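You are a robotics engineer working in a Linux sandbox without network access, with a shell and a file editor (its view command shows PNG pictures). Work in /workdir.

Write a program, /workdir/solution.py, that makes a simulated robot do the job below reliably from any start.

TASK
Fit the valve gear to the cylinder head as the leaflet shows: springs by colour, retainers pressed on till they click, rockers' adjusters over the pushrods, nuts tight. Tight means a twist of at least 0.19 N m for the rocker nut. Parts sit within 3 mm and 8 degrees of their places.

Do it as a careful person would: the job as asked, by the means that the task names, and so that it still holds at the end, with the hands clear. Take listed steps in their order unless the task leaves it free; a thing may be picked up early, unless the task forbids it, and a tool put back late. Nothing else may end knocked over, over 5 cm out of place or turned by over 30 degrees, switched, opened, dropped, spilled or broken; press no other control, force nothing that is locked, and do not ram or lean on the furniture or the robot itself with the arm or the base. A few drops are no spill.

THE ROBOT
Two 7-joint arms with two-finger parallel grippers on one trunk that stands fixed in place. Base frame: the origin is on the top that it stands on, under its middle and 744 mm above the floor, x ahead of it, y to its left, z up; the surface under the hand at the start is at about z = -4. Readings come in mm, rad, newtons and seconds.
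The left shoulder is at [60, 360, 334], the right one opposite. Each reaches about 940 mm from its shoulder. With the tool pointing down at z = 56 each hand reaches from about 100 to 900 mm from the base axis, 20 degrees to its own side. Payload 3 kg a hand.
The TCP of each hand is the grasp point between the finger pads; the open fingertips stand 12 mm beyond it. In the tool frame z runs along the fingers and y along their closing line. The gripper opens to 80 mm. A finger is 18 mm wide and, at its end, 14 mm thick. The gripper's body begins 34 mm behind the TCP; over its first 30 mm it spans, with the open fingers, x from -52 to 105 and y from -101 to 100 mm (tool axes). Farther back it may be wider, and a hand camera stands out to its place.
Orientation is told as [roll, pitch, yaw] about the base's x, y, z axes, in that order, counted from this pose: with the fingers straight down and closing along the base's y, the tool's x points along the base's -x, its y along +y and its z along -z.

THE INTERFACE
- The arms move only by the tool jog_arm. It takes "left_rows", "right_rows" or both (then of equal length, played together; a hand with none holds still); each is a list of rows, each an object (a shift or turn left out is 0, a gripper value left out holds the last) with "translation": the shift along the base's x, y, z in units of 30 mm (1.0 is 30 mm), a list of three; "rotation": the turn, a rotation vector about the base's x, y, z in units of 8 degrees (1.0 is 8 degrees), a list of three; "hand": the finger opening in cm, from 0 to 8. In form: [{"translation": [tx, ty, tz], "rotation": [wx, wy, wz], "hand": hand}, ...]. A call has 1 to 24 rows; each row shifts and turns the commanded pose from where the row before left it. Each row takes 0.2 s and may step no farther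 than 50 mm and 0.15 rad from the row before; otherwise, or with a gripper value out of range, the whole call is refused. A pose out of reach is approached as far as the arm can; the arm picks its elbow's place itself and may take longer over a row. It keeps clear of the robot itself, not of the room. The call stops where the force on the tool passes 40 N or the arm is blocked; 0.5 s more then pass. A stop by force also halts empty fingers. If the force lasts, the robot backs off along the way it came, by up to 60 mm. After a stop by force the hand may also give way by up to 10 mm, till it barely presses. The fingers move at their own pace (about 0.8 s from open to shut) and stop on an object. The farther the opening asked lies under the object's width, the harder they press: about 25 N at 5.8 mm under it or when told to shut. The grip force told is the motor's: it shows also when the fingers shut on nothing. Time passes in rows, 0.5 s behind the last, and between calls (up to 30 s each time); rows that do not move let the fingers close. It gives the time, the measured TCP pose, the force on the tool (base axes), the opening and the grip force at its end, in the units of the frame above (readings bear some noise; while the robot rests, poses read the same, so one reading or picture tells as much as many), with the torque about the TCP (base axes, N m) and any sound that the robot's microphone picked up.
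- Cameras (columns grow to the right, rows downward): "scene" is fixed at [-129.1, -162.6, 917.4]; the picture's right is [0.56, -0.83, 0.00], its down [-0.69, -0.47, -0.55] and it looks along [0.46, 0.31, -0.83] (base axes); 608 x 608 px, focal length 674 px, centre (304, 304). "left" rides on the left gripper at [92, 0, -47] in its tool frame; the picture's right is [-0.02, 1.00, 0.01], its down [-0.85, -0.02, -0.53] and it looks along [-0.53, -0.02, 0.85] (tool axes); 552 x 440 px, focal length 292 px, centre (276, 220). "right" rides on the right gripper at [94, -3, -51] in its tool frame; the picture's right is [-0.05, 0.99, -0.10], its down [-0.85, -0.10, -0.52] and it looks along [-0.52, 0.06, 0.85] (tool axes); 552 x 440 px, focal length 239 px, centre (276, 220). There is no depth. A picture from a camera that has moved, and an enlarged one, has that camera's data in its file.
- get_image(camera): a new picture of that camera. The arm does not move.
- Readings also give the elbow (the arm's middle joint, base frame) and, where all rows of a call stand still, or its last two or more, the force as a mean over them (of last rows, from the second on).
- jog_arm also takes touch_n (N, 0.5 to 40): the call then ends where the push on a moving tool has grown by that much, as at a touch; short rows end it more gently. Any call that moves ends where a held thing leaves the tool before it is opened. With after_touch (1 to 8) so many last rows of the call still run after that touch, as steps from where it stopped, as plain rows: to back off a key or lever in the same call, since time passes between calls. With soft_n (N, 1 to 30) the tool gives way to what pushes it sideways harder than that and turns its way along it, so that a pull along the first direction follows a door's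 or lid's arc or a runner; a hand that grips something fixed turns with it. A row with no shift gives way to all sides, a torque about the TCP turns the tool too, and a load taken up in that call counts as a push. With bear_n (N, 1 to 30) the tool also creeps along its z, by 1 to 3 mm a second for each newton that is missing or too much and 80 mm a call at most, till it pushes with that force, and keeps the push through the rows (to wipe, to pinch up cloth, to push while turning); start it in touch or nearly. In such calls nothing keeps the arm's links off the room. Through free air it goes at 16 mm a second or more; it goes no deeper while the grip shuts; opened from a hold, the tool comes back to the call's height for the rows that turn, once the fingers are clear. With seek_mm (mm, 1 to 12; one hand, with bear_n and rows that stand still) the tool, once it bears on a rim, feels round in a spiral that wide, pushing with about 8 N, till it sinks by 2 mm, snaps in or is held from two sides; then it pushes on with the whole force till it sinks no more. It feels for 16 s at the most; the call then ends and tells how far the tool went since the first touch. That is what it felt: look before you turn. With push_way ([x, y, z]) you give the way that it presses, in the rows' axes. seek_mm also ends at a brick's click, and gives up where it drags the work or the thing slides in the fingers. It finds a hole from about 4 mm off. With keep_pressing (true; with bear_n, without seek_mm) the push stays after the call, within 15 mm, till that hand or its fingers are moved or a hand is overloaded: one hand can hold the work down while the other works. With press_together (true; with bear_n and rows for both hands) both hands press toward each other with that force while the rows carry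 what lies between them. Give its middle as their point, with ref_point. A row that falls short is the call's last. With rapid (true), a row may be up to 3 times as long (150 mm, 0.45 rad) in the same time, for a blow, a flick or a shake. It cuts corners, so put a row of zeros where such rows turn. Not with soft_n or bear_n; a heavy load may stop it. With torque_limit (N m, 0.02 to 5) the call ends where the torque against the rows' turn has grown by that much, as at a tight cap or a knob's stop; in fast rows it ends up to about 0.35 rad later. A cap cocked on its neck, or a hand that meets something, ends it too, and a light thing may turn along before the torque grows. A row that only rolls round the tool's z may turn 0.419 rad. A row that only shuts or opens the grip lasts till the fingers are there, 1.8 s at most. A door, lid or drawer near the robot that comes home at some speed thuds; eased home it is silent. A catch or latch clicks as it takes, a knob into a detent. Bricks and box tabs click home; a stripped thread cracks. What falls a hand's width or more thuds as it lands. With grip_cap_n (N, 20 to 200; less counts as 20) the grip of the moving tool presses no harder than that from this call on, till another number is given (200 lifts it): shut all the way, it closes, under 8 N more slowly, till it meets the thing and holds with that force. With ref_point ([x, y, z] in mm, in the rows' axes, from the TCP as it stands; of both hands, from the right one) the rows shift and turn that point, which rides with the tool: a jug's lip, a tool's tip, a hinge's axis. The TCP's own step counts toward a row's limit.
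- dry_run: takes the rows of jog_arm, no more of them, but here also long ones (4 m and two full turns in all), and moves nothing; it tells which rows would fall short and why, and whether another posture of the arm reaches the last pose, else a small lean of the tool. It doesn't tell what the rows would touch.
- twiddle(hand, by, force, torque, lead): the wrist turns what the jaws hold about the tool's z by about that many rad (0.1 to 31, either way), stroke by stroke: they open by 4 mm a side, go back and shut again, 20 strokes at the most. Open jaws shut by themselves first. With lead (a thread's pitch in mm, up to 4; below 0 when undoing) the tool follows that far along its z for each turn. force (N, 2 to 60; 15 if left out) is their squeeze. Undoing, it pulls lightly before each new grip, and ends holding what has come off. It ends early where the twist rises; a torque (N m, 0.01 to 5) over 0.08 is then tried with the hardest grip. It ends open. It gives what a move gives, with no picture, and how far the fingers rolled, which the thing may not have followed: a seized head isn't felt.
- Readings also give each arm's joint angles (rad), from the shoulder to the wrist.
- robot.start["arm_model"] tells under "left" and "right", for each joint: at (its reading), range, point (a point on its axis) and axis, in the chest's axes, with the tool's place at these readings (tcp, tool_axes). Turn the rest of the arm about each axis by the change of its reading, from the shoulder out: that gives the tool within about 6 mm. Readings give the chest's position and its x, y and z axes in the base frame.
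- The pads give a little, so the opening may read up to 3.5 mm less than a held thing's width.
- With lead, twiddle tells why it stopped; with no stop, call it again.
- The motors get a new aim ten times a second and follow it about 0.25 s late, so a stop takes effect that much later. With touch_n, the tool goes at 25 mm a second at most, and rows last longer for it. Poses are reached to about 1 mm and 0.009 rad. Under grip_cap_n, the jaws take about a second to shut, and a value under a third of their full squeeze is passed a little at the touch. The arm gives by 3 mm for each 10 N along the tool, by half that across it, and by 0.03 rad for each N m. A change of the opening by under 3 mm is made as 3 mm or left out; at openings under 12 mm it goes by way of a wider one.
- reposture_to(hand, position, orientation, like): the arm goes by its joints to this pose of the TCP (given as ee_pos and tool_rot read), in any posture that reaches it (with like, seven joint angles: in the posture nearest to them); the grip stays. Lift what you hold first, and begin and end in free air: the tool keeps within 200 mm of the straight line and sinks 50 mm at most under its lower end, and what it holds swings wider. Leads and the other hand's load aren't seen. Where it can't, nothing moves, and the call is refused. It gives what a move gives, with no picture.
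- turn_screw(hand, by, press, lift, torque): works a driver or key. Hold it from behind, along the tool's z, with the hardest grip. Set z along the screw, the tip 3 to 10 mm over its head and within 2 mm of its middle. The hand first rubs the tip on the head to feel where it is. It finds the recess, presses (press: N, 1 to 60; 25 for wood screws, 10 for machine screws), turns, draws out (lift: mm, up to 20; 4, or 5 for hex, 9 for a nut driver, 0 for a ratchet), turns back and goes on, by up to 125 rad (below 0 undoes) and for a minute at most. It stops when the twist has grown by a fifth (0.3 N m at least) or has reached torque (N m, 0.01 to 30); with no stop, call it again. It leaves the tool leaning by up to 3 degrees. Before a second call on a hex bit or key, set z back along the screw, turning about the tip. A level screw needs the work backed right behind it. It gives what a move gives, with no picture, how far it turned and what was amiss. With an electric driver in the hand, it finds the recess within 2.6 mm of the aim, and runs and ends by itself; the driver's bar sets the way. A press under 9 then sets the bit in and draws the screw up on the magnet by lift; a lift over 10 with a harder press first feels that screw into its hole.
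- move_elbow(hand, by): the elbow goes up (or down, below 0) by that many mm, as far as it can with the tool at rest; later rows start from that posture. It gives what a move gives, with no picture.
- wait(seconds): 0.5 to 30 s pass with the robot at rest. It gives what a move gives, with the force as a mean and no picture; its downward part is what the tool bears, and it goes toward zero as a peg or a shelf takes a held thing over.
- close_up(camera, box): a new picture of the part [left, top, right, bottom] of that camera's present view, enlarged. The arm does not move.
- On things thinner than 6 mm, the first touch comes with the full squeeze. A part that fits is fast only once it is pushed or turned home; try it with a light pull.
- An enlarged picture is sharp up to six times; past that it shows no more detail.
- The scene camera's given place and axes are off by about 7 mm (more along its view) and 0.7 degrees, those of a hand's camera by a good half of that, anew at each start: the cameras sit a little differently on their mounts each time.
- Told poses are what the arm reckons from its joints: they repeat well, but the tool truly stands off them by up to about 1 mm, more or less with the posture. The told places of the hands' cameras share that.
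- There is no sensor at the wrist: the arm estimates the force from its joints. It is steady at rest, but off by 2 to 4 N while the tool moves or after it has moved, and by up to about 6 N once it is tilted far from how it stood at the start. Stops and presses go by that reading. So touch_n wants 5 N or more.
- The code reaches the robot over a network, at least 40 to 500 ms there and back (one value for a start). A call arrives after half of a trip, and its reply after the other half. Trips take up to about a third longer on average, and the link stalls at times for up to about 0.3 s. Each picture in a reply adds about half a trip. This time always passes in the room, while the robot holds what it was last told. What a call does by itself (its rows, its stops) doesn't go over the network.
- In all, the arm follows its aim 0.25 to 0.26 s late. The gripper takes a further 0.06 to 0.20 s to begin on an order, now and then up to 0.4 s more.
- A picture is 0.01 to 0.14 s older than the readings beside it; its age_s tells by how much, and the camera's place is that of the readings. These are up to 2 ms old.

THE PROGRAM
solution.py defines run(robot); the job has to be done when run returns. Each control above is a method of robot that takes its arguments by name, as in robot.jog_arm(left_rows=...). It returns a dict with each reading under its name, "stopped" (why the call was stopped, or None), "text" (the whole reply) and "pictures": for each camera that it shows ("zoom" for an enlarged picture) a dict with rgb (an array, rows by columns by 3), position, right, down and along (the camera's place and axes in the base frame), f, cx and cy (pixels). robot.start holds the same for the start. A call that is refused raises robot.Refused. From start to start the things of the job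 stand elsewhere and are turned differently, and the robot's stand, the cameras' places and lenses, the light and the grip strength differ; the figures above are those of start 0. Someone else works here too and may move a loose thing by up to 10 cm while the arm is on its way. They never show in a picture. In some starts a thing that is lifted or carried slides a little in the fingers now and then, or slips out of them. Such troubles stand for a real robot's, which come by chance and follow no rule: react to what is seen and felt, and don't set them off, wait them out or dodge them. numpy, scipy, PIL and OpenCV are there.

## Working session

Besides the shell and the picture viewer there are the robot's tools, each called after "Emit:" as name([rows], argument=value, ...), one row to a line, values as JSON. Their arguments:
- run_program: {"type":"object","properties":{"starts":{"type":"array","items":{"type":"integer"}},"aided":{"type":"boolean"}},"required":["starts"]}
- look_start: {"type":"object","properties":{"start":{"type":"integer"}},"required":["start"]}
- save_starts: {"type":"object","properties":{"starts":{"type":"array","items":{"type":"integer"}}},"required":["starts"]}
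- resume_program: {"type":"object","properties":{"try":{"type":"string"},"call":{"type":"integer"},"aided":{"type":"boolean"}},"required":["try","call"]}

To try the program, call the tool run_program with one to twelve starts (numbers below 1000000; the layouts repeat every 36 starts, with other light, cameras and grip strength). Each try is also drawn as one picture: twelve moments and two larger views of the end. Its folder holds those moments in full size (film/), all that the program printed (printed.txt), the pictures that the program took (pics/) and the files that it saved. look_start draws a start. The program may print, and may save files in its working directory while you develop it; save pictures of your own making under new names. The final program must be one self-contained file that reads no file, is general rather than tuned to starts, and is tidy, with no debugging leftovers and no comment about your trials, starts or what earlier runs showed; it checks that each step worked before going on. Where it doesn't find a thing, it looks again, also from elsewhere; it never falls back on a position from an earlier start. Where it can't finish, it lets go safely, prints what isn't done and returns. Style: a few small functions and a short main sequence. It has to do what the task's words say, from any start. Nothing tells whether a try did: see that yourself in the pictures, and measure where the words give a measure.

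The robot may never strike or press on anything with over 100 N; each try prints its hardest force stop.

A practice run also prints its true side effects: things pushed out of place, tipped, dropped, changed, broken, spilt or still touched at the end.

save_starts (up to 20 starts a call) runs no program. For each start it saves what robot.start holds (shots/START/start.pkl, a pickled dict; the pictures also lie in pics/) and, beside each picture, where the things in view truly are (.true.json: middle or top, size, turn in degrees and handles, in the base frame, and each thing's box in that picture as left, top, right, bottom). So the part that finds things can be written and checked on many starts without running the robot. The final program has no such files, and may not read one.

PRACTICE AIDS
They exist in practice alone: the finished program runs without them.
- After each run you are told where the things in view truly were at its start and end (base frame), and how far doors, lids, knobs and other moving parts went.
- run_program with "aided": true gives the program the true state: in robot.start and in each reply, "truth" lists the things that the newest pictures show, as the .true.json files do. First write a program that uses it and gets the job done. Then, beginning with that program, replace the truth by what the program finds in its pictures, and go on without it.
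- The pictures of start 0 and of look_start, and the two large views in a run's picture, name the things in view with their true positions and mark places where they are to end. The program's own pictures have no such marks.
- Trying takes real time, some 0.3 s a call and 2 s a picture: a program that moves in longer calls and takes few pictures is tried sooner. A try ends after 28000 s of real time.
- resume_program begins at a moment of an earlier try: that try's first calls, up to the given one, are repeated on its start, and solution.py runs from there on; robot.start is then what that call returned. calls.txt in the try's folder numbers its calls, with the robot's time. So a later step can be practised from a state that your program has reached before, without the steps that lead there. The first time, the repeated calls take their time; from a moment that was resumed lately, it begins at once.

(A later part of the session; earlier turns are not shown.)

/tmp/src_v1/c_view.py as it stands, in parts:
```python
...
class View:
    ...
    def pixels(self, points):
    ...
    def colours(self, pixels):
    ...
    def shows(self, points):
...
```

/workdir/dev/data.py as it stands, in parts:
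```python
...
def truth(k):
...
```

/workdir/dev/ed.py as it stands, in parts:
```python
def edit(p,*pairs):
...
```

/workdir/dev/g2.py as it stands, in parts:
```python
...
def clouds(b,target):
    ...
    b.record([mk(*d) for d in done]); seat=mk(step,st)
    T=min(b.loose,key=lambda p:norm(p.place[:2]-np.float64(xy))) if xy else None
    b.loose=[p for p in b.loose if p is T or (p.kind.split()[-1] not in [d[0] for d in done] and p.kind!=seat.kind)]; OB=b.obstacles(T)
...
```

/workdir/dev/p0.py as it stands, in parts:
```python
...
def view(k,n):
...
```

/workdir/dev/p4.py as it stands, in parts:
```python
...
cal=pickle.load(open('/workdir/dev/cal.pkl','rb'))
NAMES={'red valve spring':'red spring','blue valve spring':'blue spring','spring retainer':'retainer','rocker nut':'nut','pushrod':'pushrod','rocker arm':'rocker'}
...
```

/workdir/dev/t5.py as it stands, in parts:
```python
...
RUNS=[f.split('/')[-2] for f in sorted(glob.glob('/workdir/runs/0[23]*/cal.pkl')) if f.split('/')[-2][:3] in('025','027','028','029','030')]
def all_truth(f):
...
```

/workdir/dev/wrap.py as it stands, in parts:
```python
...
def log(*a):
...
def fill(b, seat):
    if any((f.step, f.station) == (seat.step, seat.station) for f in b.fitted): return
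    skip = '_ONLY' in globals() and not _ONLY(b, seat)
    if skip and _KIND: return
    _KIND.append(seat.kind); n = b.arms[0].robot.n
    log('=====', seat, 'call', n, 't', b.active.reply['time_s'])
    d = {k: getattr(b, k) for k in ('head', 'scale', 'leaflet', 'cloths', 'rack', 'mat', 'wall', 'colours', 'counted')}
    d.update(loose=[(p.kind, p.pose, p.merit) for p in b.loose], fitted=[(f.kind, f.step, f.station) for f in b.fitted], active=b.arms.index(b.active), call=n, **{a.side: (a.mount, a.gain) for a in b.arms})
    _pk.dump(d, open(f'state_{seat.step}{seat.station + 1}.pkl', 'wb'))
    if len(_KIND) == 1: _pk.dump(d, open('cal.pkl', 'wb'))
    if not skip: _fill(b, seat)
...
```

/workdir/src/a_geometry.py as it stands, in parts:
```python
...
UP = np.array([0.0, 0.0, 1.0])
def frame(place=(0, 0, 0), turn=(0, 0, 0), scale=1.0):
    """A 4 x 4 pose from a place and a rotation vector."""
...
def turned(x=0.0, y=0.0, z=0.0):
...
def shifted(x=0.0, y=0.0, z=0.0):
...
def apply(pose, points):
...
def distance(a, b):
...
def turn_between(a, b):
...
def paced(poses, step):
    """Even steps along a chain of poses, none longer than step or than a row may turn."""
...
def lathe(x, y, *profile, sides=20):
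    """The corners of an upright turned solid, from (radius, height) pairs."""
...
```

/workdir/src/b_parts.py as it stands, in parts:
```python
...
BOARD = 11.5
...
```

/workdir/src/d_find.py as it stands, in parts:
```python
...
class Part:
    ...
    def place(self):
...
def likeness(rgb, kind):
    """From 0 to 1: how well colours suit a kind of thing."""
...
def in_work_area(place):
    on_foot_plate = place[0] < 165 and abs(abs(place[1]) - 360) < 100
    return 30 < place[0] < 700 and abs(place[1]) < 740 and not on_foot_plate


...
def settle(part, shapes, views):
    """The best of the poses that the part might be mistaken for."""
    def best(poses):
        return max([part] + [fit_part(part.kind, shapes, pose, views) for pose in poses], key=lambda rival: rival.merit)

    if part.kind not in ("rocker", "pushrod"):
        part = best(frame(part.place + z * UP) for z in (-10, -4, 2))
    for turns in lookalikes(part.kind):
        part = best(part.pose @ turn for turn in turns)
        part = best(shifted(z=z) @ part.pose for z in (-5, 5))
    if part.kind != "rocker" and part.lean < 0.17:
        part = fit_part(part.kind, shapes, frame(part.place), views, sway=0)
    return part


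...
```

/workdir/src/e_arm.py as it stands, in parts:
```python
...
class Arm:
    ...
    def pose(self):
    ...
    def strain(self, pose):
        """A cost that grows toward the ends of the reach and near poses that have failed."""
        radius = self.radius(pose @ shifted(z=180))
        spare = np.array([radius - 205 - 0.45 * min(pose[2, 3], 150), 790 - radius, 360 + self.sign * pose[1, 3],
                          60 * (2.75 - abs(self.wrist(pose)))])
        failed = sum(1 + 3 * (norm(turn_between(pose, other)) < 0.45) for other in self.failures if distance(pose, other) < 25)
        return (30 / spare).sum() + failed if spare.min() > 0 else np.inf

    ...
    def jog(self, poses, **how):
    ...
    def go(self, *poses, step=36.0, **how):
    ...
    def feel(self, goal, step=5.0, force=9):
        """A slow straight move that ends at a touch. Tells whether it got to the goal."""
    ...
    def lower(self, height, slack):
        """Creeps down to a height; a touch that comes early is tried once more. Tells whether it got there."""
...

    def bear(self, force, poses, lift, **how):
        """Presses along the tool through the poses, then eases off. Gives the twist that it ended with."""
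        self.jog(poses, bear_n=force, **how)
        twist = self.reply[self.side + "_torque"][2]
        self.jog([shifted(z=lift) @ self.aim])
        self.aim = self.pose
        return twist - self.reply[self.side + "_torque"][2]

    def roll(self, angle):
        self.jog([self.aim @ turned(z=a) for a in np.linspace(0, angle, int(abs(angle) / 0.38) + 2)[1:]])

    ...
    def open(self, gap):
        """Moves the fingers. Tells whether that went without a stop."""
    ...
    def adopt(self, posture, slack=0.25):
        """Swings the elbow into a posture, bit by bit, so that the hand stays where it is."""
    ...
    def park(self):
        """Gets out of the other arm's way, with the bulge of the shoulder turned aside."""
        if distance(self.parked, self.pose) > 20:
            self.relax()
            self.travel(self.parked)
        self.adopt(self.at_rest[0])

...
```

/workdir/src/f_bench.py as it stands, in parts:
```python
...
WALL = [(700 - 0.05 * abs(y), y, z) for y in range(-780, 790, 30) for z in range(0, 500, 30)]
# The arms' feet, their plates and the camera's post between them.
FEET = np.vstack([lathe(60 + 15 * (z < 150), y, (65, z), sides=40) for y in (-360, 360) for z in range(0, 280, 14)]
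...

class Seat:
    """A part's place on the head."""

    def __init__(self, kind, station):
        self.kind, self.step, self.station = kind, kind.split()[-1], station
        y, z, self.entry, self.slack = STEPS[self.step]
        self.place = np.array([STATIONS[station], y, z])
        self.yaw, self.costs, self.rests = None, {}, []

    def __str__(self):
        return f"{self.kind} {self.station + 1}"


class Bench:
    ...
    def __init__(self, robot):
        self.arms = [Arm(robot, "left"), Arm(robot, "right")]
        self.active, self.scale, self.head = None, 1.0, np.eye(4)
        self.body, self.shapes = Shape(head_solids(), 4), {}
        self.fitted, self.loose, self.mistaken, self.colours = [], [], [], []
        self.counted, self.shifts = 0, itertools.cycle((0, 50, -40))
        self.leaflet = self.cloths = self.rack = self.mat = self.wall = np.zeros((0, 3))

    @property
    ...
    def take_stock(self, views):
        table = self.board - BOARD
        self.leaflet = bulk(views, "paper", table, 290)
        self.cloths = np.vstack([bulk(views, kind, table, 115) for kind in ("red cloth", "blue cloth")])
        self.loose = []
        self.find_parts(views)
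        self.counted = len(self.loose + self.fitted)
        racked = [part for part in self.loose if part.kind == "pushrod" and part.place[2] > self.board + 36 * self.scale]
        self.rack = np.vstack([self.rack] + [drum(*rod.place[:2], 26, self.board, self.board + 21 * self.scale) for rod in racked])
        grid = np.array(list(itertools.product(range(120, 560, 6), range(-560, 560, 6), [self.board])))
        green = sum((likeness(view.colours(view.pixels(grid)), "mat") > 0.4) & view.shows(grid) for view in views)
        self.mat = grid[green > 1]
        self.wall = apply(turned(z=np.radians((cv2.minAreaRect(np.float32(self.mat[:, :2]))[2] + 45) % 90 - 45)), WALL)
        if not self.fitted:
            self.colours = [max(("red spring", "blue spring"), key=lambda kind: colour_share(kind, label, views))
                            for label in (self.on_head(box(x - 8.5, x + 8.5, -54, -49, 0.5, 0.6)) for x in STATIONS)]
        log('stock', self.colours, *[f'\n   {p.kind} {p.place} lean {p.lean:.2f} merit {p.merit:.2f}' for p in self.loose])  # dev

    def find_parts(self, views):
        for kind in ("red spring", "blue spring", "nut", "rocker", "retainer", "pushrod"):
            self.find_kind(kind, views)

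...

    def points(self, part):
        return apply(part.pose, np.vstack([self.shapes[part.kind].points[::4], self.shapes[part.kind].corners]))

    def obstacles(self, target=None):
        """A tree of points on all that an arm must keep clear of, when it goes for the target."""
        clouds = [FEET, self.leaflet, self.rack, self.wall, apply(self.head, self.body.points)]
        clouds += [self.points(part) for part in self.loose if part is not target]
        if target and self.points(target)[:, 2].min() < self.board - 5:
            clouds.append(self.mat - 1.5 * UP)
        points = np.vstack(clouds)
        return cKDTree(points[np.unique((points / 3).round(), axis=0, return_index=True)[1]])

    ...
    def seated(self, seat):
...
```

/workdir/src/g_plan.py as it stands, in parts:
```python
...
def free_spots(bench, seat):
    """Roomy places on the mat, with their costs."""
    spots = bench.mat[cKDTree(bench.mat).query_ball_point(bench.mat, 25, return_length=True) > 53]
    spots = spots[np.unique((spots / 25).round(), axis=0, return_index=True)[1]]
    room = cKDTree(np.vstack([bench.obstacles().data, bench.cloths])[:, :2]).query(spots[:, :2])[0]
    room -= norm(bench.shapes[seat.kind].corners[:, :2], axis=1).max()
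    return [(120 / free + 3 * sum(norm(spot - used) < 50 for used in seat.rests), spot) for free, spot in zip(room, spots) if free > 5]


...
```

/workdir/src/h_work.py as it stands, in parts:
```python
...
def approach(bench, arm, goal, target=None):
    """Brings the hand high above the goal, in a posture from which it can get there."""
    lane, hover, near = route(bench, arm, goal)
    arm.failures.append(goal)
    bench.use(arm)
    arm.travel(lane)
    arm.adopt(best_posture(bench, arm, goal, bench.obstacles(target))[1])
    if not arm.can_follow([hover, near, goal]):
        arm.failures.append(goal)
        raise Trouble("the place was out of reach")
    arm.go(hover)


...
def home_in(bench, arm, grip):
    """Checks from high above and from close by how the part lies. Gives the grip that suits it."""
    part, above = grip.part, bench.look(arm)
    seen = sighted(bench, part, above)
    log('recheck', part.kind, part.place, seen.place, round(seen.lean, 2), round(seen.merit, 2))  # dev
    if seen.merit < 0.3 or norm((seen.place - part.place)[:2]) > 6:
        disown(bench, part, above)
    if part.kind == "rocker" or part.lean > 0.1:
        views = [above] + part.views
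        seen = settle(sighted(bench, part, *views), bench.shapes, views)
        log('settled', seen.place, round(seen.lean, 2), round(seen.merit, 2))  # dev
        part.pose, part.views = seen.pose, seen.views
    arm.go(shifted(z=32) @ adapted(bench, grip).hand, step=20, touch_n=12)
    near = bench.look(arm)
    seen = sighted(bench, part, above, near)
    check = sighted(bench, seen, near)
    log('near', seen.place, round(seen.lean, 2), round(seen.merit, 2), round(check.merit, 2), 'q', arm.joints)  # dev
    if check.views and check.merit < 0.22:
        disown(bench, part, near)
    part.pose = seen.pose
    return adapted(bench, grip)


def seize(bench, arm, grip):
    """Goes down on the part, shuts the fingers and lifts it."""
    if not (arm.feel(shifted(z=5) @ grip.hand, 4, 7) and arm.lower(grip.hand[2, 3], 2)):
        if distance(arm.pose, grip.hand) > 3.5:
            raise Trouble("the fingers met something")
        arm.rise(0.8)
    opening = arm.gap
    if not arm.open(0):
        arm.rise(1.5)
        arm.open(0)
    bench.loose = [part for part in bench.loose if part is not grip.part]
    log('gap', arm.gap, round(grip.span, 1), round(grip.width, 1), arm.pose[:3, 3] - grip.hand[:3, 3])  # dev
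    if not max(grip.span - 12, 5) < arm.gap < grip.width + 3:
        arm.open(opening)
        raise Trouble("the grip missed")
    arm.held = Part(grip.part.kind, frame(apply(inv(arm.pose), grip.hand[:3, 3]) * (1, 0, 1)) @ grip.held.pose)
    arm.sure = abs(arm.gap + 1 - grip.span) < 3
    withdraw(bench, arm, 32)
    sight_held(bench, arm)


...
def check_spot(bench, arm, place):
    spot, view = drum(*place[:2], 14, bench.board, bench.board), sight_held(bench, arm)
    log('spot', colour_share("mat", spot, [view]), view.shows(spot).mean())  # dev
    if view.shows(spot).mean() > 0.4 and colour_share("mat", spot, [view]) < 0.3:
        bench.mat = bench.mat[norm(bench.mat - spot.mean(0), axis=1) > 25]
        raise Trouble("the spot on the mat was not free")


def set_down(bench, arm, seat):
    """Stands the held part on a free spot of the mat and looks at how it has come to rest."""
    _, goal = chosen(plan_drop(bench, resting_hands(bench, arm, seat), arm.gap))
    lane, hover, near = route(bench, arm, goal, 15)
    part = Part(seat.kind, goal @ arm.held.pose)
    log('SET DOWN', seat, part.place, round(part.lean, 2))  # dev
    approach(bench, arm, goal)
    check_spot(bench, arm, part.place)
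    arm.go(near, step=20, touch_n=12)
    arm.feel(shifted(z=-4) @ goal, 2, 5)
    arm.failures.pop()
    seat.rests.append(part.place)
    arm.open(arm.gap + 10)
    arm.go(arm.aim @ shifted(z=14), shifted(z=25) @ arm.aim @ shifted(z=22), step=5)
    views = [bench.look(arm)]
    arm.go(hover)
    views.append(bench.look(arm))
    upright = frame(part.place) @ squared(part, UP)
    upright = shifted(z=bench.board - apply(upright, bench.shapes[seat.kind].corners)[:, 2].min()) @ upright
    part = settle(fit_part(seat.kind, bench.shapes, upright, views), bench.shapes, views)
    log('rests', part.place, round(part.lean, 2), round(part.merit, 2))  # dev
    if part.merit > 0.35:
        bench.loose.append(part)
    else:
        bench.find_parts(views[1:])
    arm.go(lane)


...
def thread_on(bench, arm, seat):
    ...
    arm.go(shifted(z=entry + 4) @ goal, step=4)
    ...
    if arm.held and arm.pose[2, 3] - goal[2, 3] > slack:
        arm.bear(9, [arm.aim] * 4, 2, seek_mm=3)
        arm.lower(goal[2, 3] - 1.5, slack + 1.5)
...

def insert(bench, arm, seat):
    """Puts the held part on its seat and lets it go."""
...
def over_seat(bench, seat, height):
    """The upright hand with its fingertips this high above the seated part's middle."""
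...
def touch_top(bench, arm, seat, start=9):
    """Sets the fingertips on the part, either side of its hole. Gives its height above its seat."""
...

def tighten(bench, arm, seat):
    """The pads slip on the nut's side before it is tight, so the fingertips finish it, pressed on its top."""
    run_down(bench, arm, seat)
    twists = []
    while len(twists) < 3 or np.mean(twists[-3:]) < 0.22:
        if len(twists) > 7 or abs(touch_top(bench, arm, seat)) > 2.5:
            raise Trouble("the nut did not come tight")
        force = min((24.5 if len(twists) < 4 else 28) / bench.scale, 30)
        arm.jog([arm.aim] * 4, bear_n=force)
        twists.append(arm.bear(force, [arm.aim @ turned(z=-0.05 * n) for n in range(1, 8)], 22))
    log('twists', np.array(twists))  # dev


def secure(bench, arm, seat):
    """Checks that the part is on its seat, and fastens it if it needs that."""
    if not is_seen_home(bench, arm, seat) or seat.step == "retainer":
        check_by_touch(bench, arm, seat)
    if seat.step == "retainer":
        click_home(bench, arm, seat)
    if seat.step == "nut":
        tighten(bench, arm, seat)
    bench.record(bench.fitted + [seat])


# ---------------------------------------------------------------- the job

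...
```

```bash
cd /workdir; cat dev/p4.py dev/g1.py dev/g3.py dev/r1.py; cat dev/v1.py | head -40
```

```text
from data import *
import os
load_src(globals(),'g')
log=print
cal=pickle.load(open('/workdir/dev/cal.pkl','rb'))
NAMES={'red valve spring':'red spring','blue valve spring':'blue spring','spring retainer':'retainer','rocker nut':'nut','pushrod':'pushrod','rocker arm':'rocker'}
class Dummy: pass
def bench_for(folder,limit=24):
    k=int(folder.split('start')[1])%36; R=records(folder); r=Dummy(); r.start=R[0][3]; b=Bench(r)
    if os.path.exists(f'/workdir/runs/{folder}/cal.pkl'):
        c=pickle.load(open(f'/workdir/runs/{folder}/cal.pkl','rb')); b.head=c['head']; s=c['scale']
        for a in b.arms: a.mount,a.gain=c[a.side]
    else:
        Hf,s,_,_=cal[k]['left']; b.head=frame(Hf[:3,3],yaw_of(Hf)*UP)
        for a in b.arms: a.mount=cal[k][a.side][2]; a.gain=np.float32(140/cal[k][a.side][3])
    b.scale=s; b.shapes=part_shapes(s); b.record([])
    A={a.side:a for a in b.arms}; V=[]; T=[]
    for n,name,kw,o in R:
        if 'left_ee_pos' in o: last=o
        if name=='get_image' and len(V)<limit:
            h=kw['camera']; V.append(b.corrected(A[h],View(with_rgb(o)['pictures'][h],hand_pose(last,h),last[h+'_finger_gap']))); V[-1].n=n; V[-1].truth=o.get('truth')
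        for t in o.get('truth') or []:
            if len(V)<=24 and not any(t['name']==u['name'] and norm(np.subtract(t['centre'],u['centre']))<8 for u in T): T.append(t)
    return b,V,T or truth(k)
if __name__=='__main__':
    for f in sys.argv[1:]:
        print('==',f); b,V,T=bench_for(f); t0=time.time(); log=lambda *a: a[0]=='found' and print('  ',*a); b.take_stock(V[:16]); print('t',round(time.time()-t0),b.colours); used=[]
        pickle.dump({k:getattr(b,k) for k in ('leaflet','cloths','rack','mat','colours')}|dict(loose=[(p.kind,p.pose,p.merit) for p in b.loose]),open(f'/workdir/runs/{f}/stock.pkl','wb'))
        for t in T:
            if t['name'] in NAMES:
                m=[p for p in b.loose if p.kind==NAMES[t['name']] and norm((p.place-t['centre'])[:2])<6]; used+=m
                if not m or abs(np.degrees(m[0].lean)-t['tilt'])>10: print('BAD',t['name'],t['centre'],t['tilt'],[(p.place,round(np.degrees(p.lean)),round(p.merit,2)) for p in m])
        for p in b.loose:
            if p not in used and (p.kind not in ("nut","retainer") or p.lean>.1 or p.merit<.5): print('EXTRA',p.kind,p.place,round(p.lean,2),round(p.merit,2))
from t5 import *
import p4, multiprocessing as mp
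p4.log=lambda *a:0
def rest(b,arm,seat):
    pl=plan_drop(b,resting_hands(b,arm,seat),arm.gap); g=chosen(pl)[1]; k=seat.kind
    q=Part(k,g@arm.held.pose); up=frame(q.place)@squared(q,UP); up=shifted(z=b.board-apply(up,b.shapes[k].corners)[:,2].min())@up
    b.loose.append(Part(k,up,.7)); seat.rests.append(q.place); return f'REST {q.place.round()} {q.lean:.2f} c {pl[0]:.1f}'
def take(b,seat,parts):
    pl=plan_pick(b,seat,parts); arm,goal,gap,grip=chosen(pl); p=grip.part; b.swaps+=arm is not b.active; b.active=arm; q=best_posture(b,arm,goal,b.obstacles(p))[1]
    b.loose.remove(p); arm.held=grip.held; arm.reply=dict(arm.reply,**{arm.side+'_finger_gap':grip.width-1})
    return arm,pl[0]-min(seat.costs.values(),default=0),f'{seat} {arm.side[0]} {p.place.round()} lean {p.lean:.2f} tilt {np.arccos(min(1,goal[2,2])):.2f} q3 {q[2]:.1f} gap {gap:.0f} gc {grip.cost:.1f} held {grip.held.place.round(1)} {grip.held.lean:.2f} c {pl[0]:.1f}'
def sim(b,out):
    rests=b.swaps=0
    for step in STEPS:
      seats=[Seat(b.colours[st] if step=='spring' else step,st) for st in range(4)]
      for seat,part in list(hemmed_in(b,seats)):
        arm,c,s=take(b,seat,[part]); out.append(f'EARLY before {step}: {s} {rest(b,arm,seat)}')
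      for seat in seats:
        rate_seat(b,seat); ok=False
        for it in range(6):
            t0=time.time()
            try:
                arm,c,s=take(b,seat,b.loose)
                if fitting_cost(arm,seat,arm.held)<handover_cost(seat):
                    pl=plan_drop(b,fitting_hands(b,arm,seat,arm.held),arm.gap)
                    if c>25 or pl[0]>14 or V: out.append(f'{s} FIT {pl[0]:.1f} t{time.time()-t0:.1f}')
                    if pl[0]<np.inf: ok=True; break
                r=rest(b,arm,seat); rests+=1
                if V or it>1 or c>38 or time.time()-t0>12: out.append(f'{s} {r} t{time.time()-t0:.1f}')
            except Trouble as e: break
        if not ok: out.append(f'{seat} TROUBLE {np.array(list(seat.costs.values()))} {[np.r_[p.place.round(),p.lean] for p in b.loose if p.kind==seat.kind]} t{time.time()-t0:.1f}')
        b.record(b.fitted+[seat])
    return f'rests {rests} swaps {b.swaps}'
def stocked(f):
    b,_,T=bench_for(f,0); d=pickle.load(open(f"runs/{f}/stock.pkl","rb")); vars(b).update(d); b.loose=[Part(*p) for p in d['loose']]; b.active=b.arms[0]; return b
def one(f):
    out=[]; t0=time.time(); s=sim(stocked(f),out); return '\n   '.join([f'{f} L{int(f[9:])%36} {s} t{time.time()-t0:.0f}']+out)
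V='-v' in sys.argv
if __name__=='__main__':
    A=[a for a in sys.argv[1:] if a!='-v']; R={int(f[9:])%36:f for f in RUNS if (not A or str(int(f[9:])%36) in A)}
    with mp.Pool(2) as P:
        for s in P.imap(one,[R[k] for k in sorted(R)]): print(s,flush=True)
# g3.py layout,x,y ... : top view crops with mat / leaflet foot points
from g1 import *
R={int(f[9:])%36:f for f in RUNS}; tiles=[]
for spec in sys.argv[1:]:
    L,x,y=spec.split(','); f=R[int(L)]; b=stocked(f); V=bench_for(f,24)[1]; c=np.array([float(x),float(y),b.board])
    g=np.mgrid[-130:130:0.7,-130:130:0.7]; P=np.stack([c[0]-g[0],c[1]-g[1],c[2]+0*g[0]],-1)
    def score(v):
        px=v.pixels(P[::20,::20].reshape(-1,3)); ok=((px>0)&(px<(551,439))).all(1); px=np.int32(px[ok]); return v.unhanded[px[:,1],px[:,0]].sum()/len(ok)*v.shows(c[None]+5*UP)[0]-norm(v.pose[:2,3]-c[:2])/400
    v=max(V,key=score); im=np.ascontiguousarray(np.clip(v.colours(v.pixels(P)),0,255).astype(np.uint8))
    def dots(Q,col):
        for q in Q: 
            r,k=int((c[0]-q[0]+130)/.7),int((c[1]-q[1]+130)/.7)
            if 0<=r<len(im)-1 and 0<=k<len(im)-1: im[r:r+2,k:k+2]=col
    dots(b.mat,(255,255,0)); dots(b.leaflet[b.leaflet[:,2]<b.board+5],(255,0,0)); dots(b.leaflet[abs(b.leaflet[:,2]-b.board-80)<6]+(0,3,0),(0,0,255)); dots(b.rack,(255,0,255)); dots(b.wall,(0,255,255))
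    cv2.circle(im,(186,186),30,(255,255,255),1); cv2.putText(im,spec,(3,14),0,.5,(255,255,255),2); tiles.append(im)
while len(tiles)%4: tiles.append(0*im)
cv2.imwrite('/workdir/view/t.png',np.vstack([np.hstack(tiles[i:i+4]) for i in range(0,len(tiles),4)])[...,::-1])
# stock regression: r1.py [substring...]; writes runs/X/stock.pkl
from t5 import *
import p4, multiprocessing as mp
def one(f):
    p4.log=lambda *a:None
    b,V,T=bench_for(f,16); t0=time.time(); b.take_stock(V)
    pickle.dump({k:getattr(b,k) for k in ('leaflet','cloths','rack','mat','wall','colours')}|dict(loose=[(p.kind,p.pose,p.merit) for p in b.loose]),open(f'/workdir/runs/{f}/stock.pkl','wb'))
    return ' '.join([f[:3],f[9:],str(len(b.loose)),''.join(c[0] for c in b.colours),f't{time.time()-t0:.0f}',f'min {min(p.merit for p in b.loose):.2f}',*compare(b.loose,all_truth(f))])
if __name__=='__main__':
    R=[f for f in RUNS if (not sys.argv[1:] or f[9:] in sys.argv[1:]) and f not in('028_start42','028_start45')]
    with mp.Pool(2) as P:
        for s in P.imap(one,R): print(s,flush=True)
from p4 import *
import re
def view_at(f,n,b=None,R=None):
    b=b or bench_for(f,0)[0]; R=R or records(f); h=R[n][2]['camera']; last=[o for k,_,_,o in R[:n+1] if h+'_ee_pos' in o][-1]
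    v=b.corrected(b.arms[h=='right'],View(with_rgb(R[n][3])['pictures'][h],hand_pose(last,h),last[h+'_finger_gap'])); v.truth=R[n][3].get('truth'); v.side=h; v.gap=last[h+'_finger_gap']; return b,v
def tagged(f,tag):
    out=[]; n=0; kind=None
    for l in open(f'runs/{f}/log.txt'):
        m=re.match(r'  #(\d+) get_image',l)
        if m: n=int(m[1])
        if l.startswith('====='): kind=re.match(r'===== (\D+) \d',l)[1]
        if l.startswith(tag): out.append((n,kind,[float(x) for x in re.findall(r'-?\d+\.\d*',l)]))
    return out
if __name__=='__main__':
    ims=[]
    for f,k in (('031_start48',1),('031_start44',7),('031_start36',1),('031_start50',1)):
        n,kind,x=[t for t in tagged(f,'held') if t[1]=='retainer'][k]; b,v=view_at(f,n); print(f,n,x)
        P=v.hand@frame(x[:3],(0,x[3],0)); a=draw(v,[(b.shapes[kind],P)],4,crop=14); ims.append(a)
    tile(ims,'view/t.png',2)
```

```bash
cd /workdir; export OMP_NUM_THREADS=1 OPENBLAS_NUM_THREADS=1; cat dev/t5.py; python3 dev/g3.py 33,220,-384 4,300,-400 29,300,400 16,138,456
```

```text
from p4 import *
from scipy.stats import theilslopes
RUNS=[f.split('/')[-2] for f in sorted(glob.glob('/workdir/runs/0[23]*/cal.pkl')) if f.split('/')[-2][:3] in('025','027','028','029','030')]
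def all_truth(f):
    T=[];k=0
    for n,name,kw,o in records(f):
        k+=name=='get_image'
        if k>24: break
        for t in o.get('truth') or []:
            if not any(t['name']==u['name'] and norm(np.subtract(t['centre'],u['centre']))<8 for u in T): T.append(t)
    return T
def compare(L,T):
    used=[];out=[]
    for t in T:
        if t['name'] in NAMES:
            m=[p for p in L if p.kind==NAMES[t['name']] and norm((p.place-t['centre'])[:2])<6]; used+=m
            tilt=t['tilt'] if NAMES[t['name']] in('rocker','nut') else min(t['tilt'],180-t['tilt'])
            if not m or abs(np.degrees(m[0].lean)-tilt)>14: out.append(f"BAD {NAMES[t['name']]} {t['centre']} {t['tilt']} {[(round(np.degrees(p.lean)),round(float(p.merit),2)) for p in m]}")
    for p in L:
        if p not in used and (sum(NAMES.get(t['name'])==p.kind for t in T)>=(2 if 'spring' in p.kind else 4) or p.lean>.1 or p.merit<.5): out.append(f'EXTRA {p.kind} {p.place.round()} {p.lean:.2f} {p.merit:.2f}')
    return out
if __name__=='__main__':
  for f in RUNS:
    d=pickle.load(open(f'runs/{f}/cal.pkl','rb')); L=[Part(*p) for p in d['loose']]; P=d['leaflet']
    ys=np.unique(P[:,1]); xs=[P[P[:,1]==y,0].min() for y in ys]; m,c=theilslopes(xs,ys,method='joint')[:2]
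    print(f[:3],f[9:],len(L),''.join(c[0] for c in d['colours']),f'yaw {-np.degrees(np.arctan(m)):.0f} foot {c*np.cos(np.arctan(m)):.0f} y {ys[0]:.0f}..{ys[-1]:.0f}',*compare(L,all_truth(f)))
```

View /workdir/view/t.png

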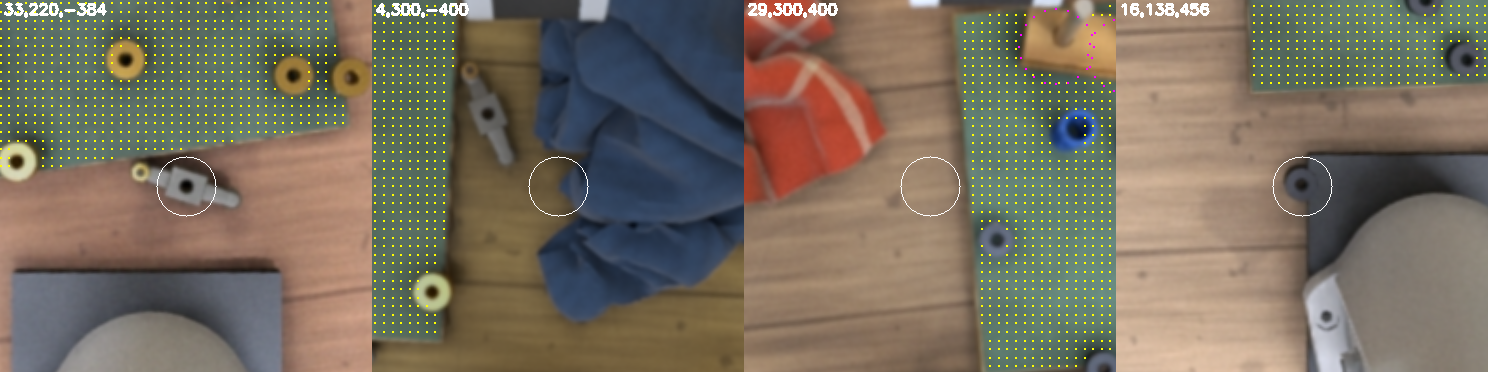

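```bash
cd /workdir; export OMP_NUM_THREADS=1 OPENBLAS_NUM_THREADS=1; cat > dev/q.py <<'E'
from t5 import *
out=[]
for f in RUNS:
    if not os.path.exists(f'runs/{f}/stock.pkl'): continue
    d=pickle.load(open(f'runs/{f}/stock.pkl','rb')); c=pickle.load(open(f'runs/{f}/cal.pkl','rb'))
    (x,y),(w,h),a=cv2.minAreaRect(np.float32(d['mat'][:,:2]))
    out.append(f"{f[9:]}:{x:.0f},{y:.0f} {min(w,h):.0f}x{max(w,h):.0f} {(a+45)%90-45:.0f} s{c['scale']:.2f}")
print(' | '.join(out))
print({t['name'] for k in range(36) for t in truth(k)})
E
python3 dev/q.py
```

```text
36:327,196 250x740 -4 s0.93 | 38:303,148 258x792 0 s1.00 | 39:322,91 248x760 -7 s0.99 | 1:321,121 245x769 -2 s1.03 | 10:295,86 249x737 2 s1.05 | 13:293,155 248x772 5 s1.01 | 2:303,145 246x786 0 s1.02 | 27:341,-77 254x777 5 s1.08 | 7:349,190 256x742 2 s0.93 | 40:335,63 249x772 -3 s0.98 | 41:361,113 261x765 -10 s1.08 | 44:330,38 262x792 -4 s1.07 | 46:295,86 248x738 2 s1.04 | 47:294,109 240x786 0 s1.07 | 48:351,49 245x773 -7 s1.01 | 49:294,155 247x772 5 s1.01 | 50:326,145 248x759 -7 s0.97 | 51:349,-60 248x790 9 s1.05 | 52:347,103 256x784 2 s0.94 | 42:315,-115 256x787 14 s1.08 | 45:332,-113 251x752 11 s1.06 | 53:350,-180 256x771 12 s0.98 | 54:324,90 258x741 -4 s1.00 | 55:344,35 255x777 -8 s0.94 | 56:334,-84 257x796 2 s0.94 | 57:336,-5 252x738 0 s0.97 | 58:355,-91 261x775 12 s1.05 | 59:331,-118 244x774 7 s0.97 | 60:337,15 260x792 3 s1.02 | 61:349,210 261x705 -3 s1.07 | 62:343,-154 255x757 8 s1.01 | 64:310,27 259x776 3 s0.96 | 65:326,-15 251x776 5 s0.97 | 66:325,-149 258x783 6 s0.93 | 67:361,-173 253x745 12 s0.93 | 68:337,130 249x777 8 s0.92 | 69:332,-109 249x747 8 s1.02 | 70:359,-73 251x743 10 s0.92 | 71:350,12 262x763 -3 s0.97
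{'blue valve spring', 'spring retainer', 'cylinder head', 'red valve spring', 'rocker nut', 'pushrod', 'rocker arm'}
```

```bash
cd /workdir; export OMP_NUM_THREADS=1 OPENBLAS_NUM_THREADS=1; cat > dev/q.py <<'E'
from t5 import *
H={'rocker':9,'nut':9,'retainer':4.5,'red spring':16.9,'blue spring':16.9,'pushrod':33}
import collections; A=collections.defaultdict(list); E=collections.defaultdict(list)
for f in RUNS:
    if not os.path.exists(f'runs/{f}/stock.pkl'): continue
    d=pickle.load(open(f'runs/{f}/stock.pkl','rb')); c=pickle.load(open(f'runs/{f}/cal.pkl','rb')); s=c['scale']; board=c['head'][2,3]-46*s; odd=[]
    for t in all_truth(f):
        k=NAMES.get(t['name'])
        if not k: continue
        z=t['centre'][2]-H[k]*s-board
        if t['tilt']<5 or t['tilt']>175:
            lev=0 if z>-6 else -11.5
            A[k.split()[-1],lev].append(z-lev)
            m=[p for p in d['loose'] if p[0]==k and norm((p[1][:3,3]-t['centre'])[:2])<6]
            if m: E[k.split()[-1],lev].append(m[0][1][2,3]-t['centre'][2])
            if abs(z-lev-4*(k=='pushrod'))>2.5: odd.append((k,t['centre'],round(z,1)))
        elif abs(t['tilt']-90)>3: odd.append((k,t['centre'],round(z,1),t['tilt']))
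    if odd: print(f[9:],str(odd).replace('np.float64',''))
for k in A: print(k,len(A[k]),np.percentile(A[k],[0,10,50,90,100]).round(1),'est err',np.percentile(E[k] or [0],[0,10,50,90,100]).round(1))
E
python3 dev/q.py
```

```text
39 [('rocker', [430.0, -205.0, 10.0], (-8.9)), ('rocker', [144.0, -17.0, 11.0], (-7.9), 5), ('rocker', [317.0, -317.0, 11.0], (-7.9), 85), ('retainer', [285.0, 487.0, 10.0], (-4.5), 47)]
1 [('rocker', [168.0, -192.0, 9.0], (-5.1), 35)]
10 [('rocker', [324.0, -305.0, 11.0], (-6.9), 9)]
13 [('rocker', [165.0, -269.0, 1.0], (-12.5), 173), ('rocker', [465.0, -90.0, 6.0], (-7.5), 10), ('rocker', [436.0, -199.0, 16.0], (2.5)), ('rocker', [348.0, -214.0, 16.0], (2.5))]
27 [('rocker', [514.0, -376.0, 14.0], (-3.0), 20)]
7 [('rocker', [213.0, -86.0, 12.0], (-5.8), 46)]
41 [('pushrod', [483.0, 261.0, 51.0], (6.8)), ('pushrod', [493.0, 314.0, 51.0], (6.8)), ('rocker', [449.0, -8.0, 21.0], (2.6)), ('pushrod', [502.0, 367.0, 51.0], (6.8)), ('rocker', [226.0, -283.0, 10.0], (-8.4)), ('pushrod', [511.0, 420.0, 51.0], (6.8)), ('rocker', [347.0, -275.0, 21.0], (2.6))]
44 [('pushrod', [454.0, 222.0, 53.0], (6.6)), ('rocker', [195.0, -22.0, 24.0], (3.2)), ('pushrod', [445.0, 275.0, 53.0], (6.6)), ('rocker', [178.0, -237.0, 24.0], (3.2)), ('pushrod', [437.0, 328.0, 53.0], (6.6)), ('rocker', [367.0, -150.0, 24.0], (3.2)), ('pushrod', [428.0, 380.0, 53.0], (6.6)), ('rocker', [335.0, -342.0, 24.0], (3.2))]
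46 [('rocker', [293.0, -161.0, 20.0], (2.6)), ('rocker', [369.0, -162.0, 20.0], (2.6)), ('rocker', [324.0, -305.0, 11.0], (-6.4), 9)]
47 [('pushrod', [377.0, 311.0, 53.0], (6.8)), ('pushrod', [380.0, 364.0, 53.0], (6.8)), ('rocker', [149.0, -63.0, 16.0], (-4.6), 47), ('pushrod', [384.0, 417.0, 53.0], (6.8)), ('pushrod', [387.0, 471.0, 53.0], (6.8))]
48 [('rocker', [195.0, 21.0, 3.0], (-8.9)), ('rocker', [157.0, -252.0, 3.0], (-8.9))]
49 [('rocker', [165.0, -269.0, 1.0], (-12.6), 173), ('rocker', [465.0, -90.0, 6.0], (-7.6), 10)]
50 [('pushrod', [458.0, 459.0, 49.0], (6.8)), ('rocker', [302.0, -105.0, 22.0], (3.1)), ('pushrod', [453.0, 411.0, 49.0], (6.8)), ('rocker', [221.0, -250.0, 10.0], (-8.9)), ('pushrod', [448.0, 363.0, 49.0], (6.8)), ('rocker', [426.0, -169.0, 10.0], (-8.9)), ('pushrod', [443.0, 314.0, 49.0], (6.8)), ('rocker', [183.0, 10.0, 22.0], (3.1))]
52 [('rocker', [427.0, -75.0, 16.0], (2.7)), ('rocker', [338.0, -270.0, 16.0], (2.7))]
42 [('pushrod', [321.0, 103.0, 50.0], (6.8)), ('rocker', [397.0, -329.0, 20.0], (2.6)), ('pushrod', [322.0, 157.0, 50.0], (6.8)), ('rocker', [531.0, -345.0, 10.0], (-7.4), 7), ('pushrod', [323.0, 211.0, 50.0], (6.8)), ('rocker', [423.0, -391.0, 20.0], (2.6)), ('pushrod', [324.0, 265.0, 50.0], (6.8)), ('rocker', [511.0, -430.0, 20.0], (2.6))]
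53 [('rocker', [265.0, -484.0, 13.0], (-7.1), 11)]
55 [('rocker', [418.0, -3.0, 22.0], (2.5)), ('rocker', [379.0, -211.0, 22.0], (2.5)), ('rocker', [304.0, -350.0, 22.0], (2.5)), ('rocker', [439.0, -342.0, 12.0], (-7.5), 13)]
57 [('rocker', [222.0, -394.0, 11.0], (-4.8), 46), ('rocker', [332.0, -416.0, 7.0], (-8.8))]
58 [('pushrod', [424.0, 89.0, 50.0], (7.0)), ('rocker', [563.0, -439.0, 21.0], (3.1)), ('pushrod', [416.0, 141.0, 50.0], (7.0)), ('rocker', [443.0, -456.0, 21.0], (3.1)), ('pushrod', [407.0, 192.0, 50.0], (7.0)), ('rocker', [482.0, -127.0, 21.0], (3.1)), ('pushrod', [398.0, 244.0, 50.0], (7.0)), ('rocker', [423.0, -343.0, 21.0], (3.1))]
60 [('rocker', [446.0, -245.0, 21.0], (2.8)), ('rocker', [498.0, -283.0, 16.0], (-2.2), 30), ('rocker', [354.0, -281.0, 21.0], (2.8)), ('rocker', [242.0, -347.0, 21.0], (2.8))]
61 [('rocker', [384.0, 68.0, 22.0], (3.1)), ('rocker', [357.0, -162.0, 16.0], (-2.9), 24), ('rocker', [205.0, 1.0, 22.0], (3.1)), ('rocker', [438.0, -55.0, 22.0], (3.1))]
62 [('rocker', [521.0, -361.0, 6.0], (-6.3), 84), ('rocker', [392.0, -258.0, 15.0], (2.7)), ('rocker', [252.0, -313.0, 15.0], (2.7)), ('rocker', [244.0, -560.0, 4.0], (-8.3))]
65 [('rocker', [211.0, -384.0, 7.0], (-6.7), 11), ('rocker', [211.0, -293.0, 5.0], (-8.7))]
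68 [('rocker', [522.0, -144.0, 11.0], (-7.3), 12)]
69 [('rocker', [520.0, -349.0, 4.0], (-7.3), 7), ('rocker', [383.0, -419.0, 14.0], (2.7)), ('rocker', [471.0, -443.0, 14.0], (2.7))]
70 [('rocker', [454.0, -408.0, 21.0], (2.8)), ('rocker', [433.0, -108.0, 21.0], (2.8)), ('rocker', [420.0, -217.0, 21.0], (2.8)), ('rocker', [308.0, -483.0, 11.0], (-7.2), 10)]
('spring', 0) 156 [-1.  -0.6  0.1  0.6  0.9] est err [-1.7 -0.8  0.1  1.   1.8]
('pushrod', 0) 156 [4.3 5.  5.9 6.8 7. ] est err [-2.6 -1.4 -0.7  0.   1.5]
('rocker', 0) 101 [0.6 1.7 2.4 3.1 3.2] est err [-4.8 -3.7 -2.6 -1.8  0.4]
('retainer', -11.5) 19 [-1.1 -1.   0.   0.7  0.9] est err [-2.1 -1.2 -0.   0.9  1.6]
('nut', 0) 46 [-1.4 -0.5  0.1  0.7  1.1] est err [-2.3 -1.3 -0.6  0.2  1.1]
('retainer', 0) 59 [-1.2 -0.6 -0.1  0.5  0.9] est err [-1.6 -1.1 -0.3  0.6  2.3]
('rocker', -11.5) 20 [1.1 1.5 2.4 2.9 3.2] est err [-4.3 -4.  -2.7 -1.3 -0.8]
```

```bash
cd /workdir; export OMP_NUM_THREADS=1 OPENBLAS_NUM_THREADS=1; cp -r src dev/src_bak3; cat > /tmp/e.py <<'E'
import sys; sys.path.insert(0,'/workdir/dev')
from ed import edit
edit('d_find.py',
 ('abs(abs(place[1]) - 360) < 100','abs(abs(place[1]) - 360) < 91'),
 ('part.lean < 0.17:','part.lean < 0.35:'))
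edit('e_arm.py',
 ('[-1.4])','[-1.15])'),
 ('''        failed = sum(1 + 3 * (norm(turn_between(pose, other)) < 0.45) for other in self.failures if distance(pose, other) < 25)
''','''        failed = sum(weight / (1 + norm(turn_between(pose, other)) / 0.1 + distance(pose, other) / 4)
                     for other, weight in self.failures if distance(pose, other) < 25)
'''),
 ('self.adopt(self.at_rest[0])','self.adopt(self.at_rest[0], 0.5)'),
 (('    def bear(self','    def roll('),'''    def seek(self):
        """Feels round for the way in, then eases off."""
        self.jog([self.aim] * 4, bear_n=9, seek_mm=3)
        self.jog([shifted(z=2) @ self.aim])
        self.aim = self.pose

'''))
edit('f_bench.py',
 (("# The arms' feet","\n\nclass Seat"),'''# The room that the arms leave round their feet and round the camera's post between them.
FEET = np.vstack([lathe(60 + 15 * (z < 150), y, (65 + 18 * (z < 150), z), sides=48) for y in (-360, 360) for z in range(42, 280, 14)]
                 + [lathe(0, 0, (60, z)) for z in range(0, 150, 14)]
                 + [lathe(-0.16 * z, -0.2 * z, (43, 130 + z), sides=12) for z in range(0, 600, 25)])
'''),
 ('''        self.leaflet = self.cloths = self.rack = self.mat = self.wall = np.zeros((0, 3))
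''','''        self.leaflet = self.cloths = self.rack = self.mat = self.bare = self.wall = np.zeros((0, 3))
'''),
 (('        grid = np.array(list(itertools.product(range(120','        if not self.fitted:'),'''        self.find_mat(views)
'''),
 ('''    def find_parts(self, views):''','''    def find_mat(self, views):
        """Notes points all over the mat, those of them that lie bare, and the wall that runs along it."""
        grid = np.array(list(itertools.product(range(100, 600, 6), range(-630, 630, 6), [self.board])))
        green = sum((likeness(view.colours(view.pixels(grid)), "mat") > 0.4) & view.shows(grid) for view in views)
        self.bare = grid[green > 1]
        middle, size, angle = cv2.minAreaRect(np.float32(self.bare[:, :2]))
        sides = [np.linspace(-length / 2, length / 2, int(length / 5) + 2) for length in size]
        self.mat = apply(frame((*middle, self.board), np.radians(angle) * UP), list(itertools.product(*sides, [0])))
        self.wall = apply(turned(z=np.radians((angle + 45) % 90 - 45)), WALL)

    def find_parts(self, views):'''),
 ('''    def points(self, part):''','''    def ground(self, part):
        """Slides a part along the line of sight till it neither floats nor sinks into the mat or the table."""
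        from_mat = norm(self.mat[:, :2] - part.place[:2], axis=1)
        reach = np.ptp(self.points(part)[:, :2], axis=0).max() / 2 + 8
        high = self.board - BOARD * (from_mat.min() > reach) + 7 * (part.kind == "pushrod")
        low = self.board - BOARD * (norm(self.mat[from_mat < reach + from_mat.min()].mean(0)[:2] - part.place[:2]) > 2)
        bottom, ray = self.points(part)[:, 2].min(), part.views[0].pose[:3, 3] - part.place
        part.pose = frame((np.clip(bottom, low - 1, high + 1) - bottom) * ray / ray[2]) @ part.pose

    def points(self, part):'''),
 ('''            clouds.append(self.mat - 1.5 * UP)''','''            clouds.append(self.mat[norm(self.mat - target.place, axis=1) < 180] - 1.5 * UP)'''))
edit('g_plan.py',
 ('''    spots = bench.mat[cKDTree(bench.mat).query_ball_point(bench.mat, 25, return_length=True) > 53]''',
  '''    spots = bench.bare[cKDTree(bench.bare).query_ball_point(bench.bare, 25, return_length=True) > 53]'''))
edit('h_work.py',
 ('''    arm.failures.append(goal)
    bench.use''','''    arm.failures.append((goal, 8))
    bench.use'''),
 ('''        arm.failures.append(goal)
        raise''','''        arm.failures.append((goal, 30))
        raise'''),
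 ('''    part.pose = seen.pose
    return adapted''','''    if seen.views:
        bench.ground(seen)
    log('grounded', seen.place)  # dev
    part.pose = seen.pose
    return adapted'''),
 ('''    if not (arm.feel(shifted(z=5) @ grip.hand, 4, 7) and arm.lower(grip.hand[2, 3], 2)):
''','''    arm.feel(shifted(z=5) @ grip.hand, 3, 7)
    if not arm.lower(grip.hand[2, 3], 2):
'''),
 ('''bench.mat = bench.mat[norm(bench.mat - spot.mean(0), axis=1) > 25]''','''bench.bare = bench.bare[norm(bench.bare - spot.mean(0), axis=1) > 25]'''),
 ('''    if part.merit > 0.35:
''','''    if part.merit > 0.35:
        bench.ground(part)
'''),
 ('arm.bear(9, [arm.aim] * 4, 2, seek_mm=3)','arm.seek()'),
 (('def tighten(','def secure('),'''def tighten(bench, arm, seat):
    """The pads slip on the nut's side before it is tight, so the fingertips finish it, pressed on its top."""
    nut_yaw(bench, arm, seat)  # dev
    touch_top(bench, arm, seat)
    top = over_seat(bench, seat, 0)
    top[2, 3] = arm.pose[2, 3]
    for n in range(5):
        arm.go(shifted(z=2.5) @ arm.aim)
        arm.go(shifted(z=2.5) @ top)
        free = arm.reply[arm.side + "_torque"][2]
        pressed = shifted(z=-7.2 / bench.scale) @ top
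        arm.jog(paced([arm.aim, pressed], 0.9) + [pressed] * 2)
        if not arm.reply["stopped"]:
            arm.aim = pressed
            turns = [pressed @ turned(z=-0.03 * k) for k in range(1, 12)]
            arm.jog(turns + turns[-1:] * 2, **({"torque_limit": 0.22} if seat.station % 2 else {}))
            if not arm.reply["stopped"]:
                arm.aim = turns[-1]
        twist, why = arm.reply[arm.side + "_torque"][2], arm.reply["stopped"]
        arm.jog(paced([arm.aim, shifted(z=top[2, 3] + 1 - arm.aim[2, 3]) @ arm.aim], 4))
        log('twist', round(twist - free, 2), round(twist - arm.reply[arm.side + "_torque"][2], 2), (why or '')[:30])  # dev
        nut_yaw(bench, arm, seat)  # dev


'''))
E
python3 /tmp/e.py
cat >> dev/wrap.py <<'E'
def nut_yaw(b, arm, seat):
    r = arm.robot
    if not r.start.get('truth'): return
    c = r.start['pictures'].get('scene') or r.get_image(camera='scene')['pictures']['scene']; P = b.seated(seat).place
    o = r.close_up(camera=arm.side, box=[200, 280, 350, 430])
    log('NUT', *[(t['centre'][2], t['yaw']) for t in o.get('truth') or [] if t['name'] == 'rocker nut' and norm(np.subtract(t['centre'], P)[:2]) < 9])
E
sed -i "s/'rack', 'mat', 'wall'/'rack', 'mat', 'bare', 'wall'/" dev/wrap.py; sed -i "s/'rack','mat','wall'/'rack','mat','bare','wall'/" dev/r1.py
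grep -n close_up dev/e8.py | head -3; python3 dev/mk.py - - "seat.step in ('rocker','nut')"; timeout 500 python3 dev/r1.py 52 69 48 67
```

```text
3:    o=b.r.close_up(camera=h,box=[230,300,330,380]); print('   ',[(t['name'],t['centre'],t['yaw'],t['tilt'],t['foot_top_z']) for t in o['truth'] if t['centre'][2]>95])
LINT name nut_yaw
LINT global tighten nut_yaw
028 48 20 rbbr t29 min 0.49 EXTRA retainer [320. 274.   9.] 0.00 0.49
028 52 20 rbbr t28 min 0.49
030 67 20 rbbr t28 min 0.53
030 69 20 rbbr t27 min 0.56
```

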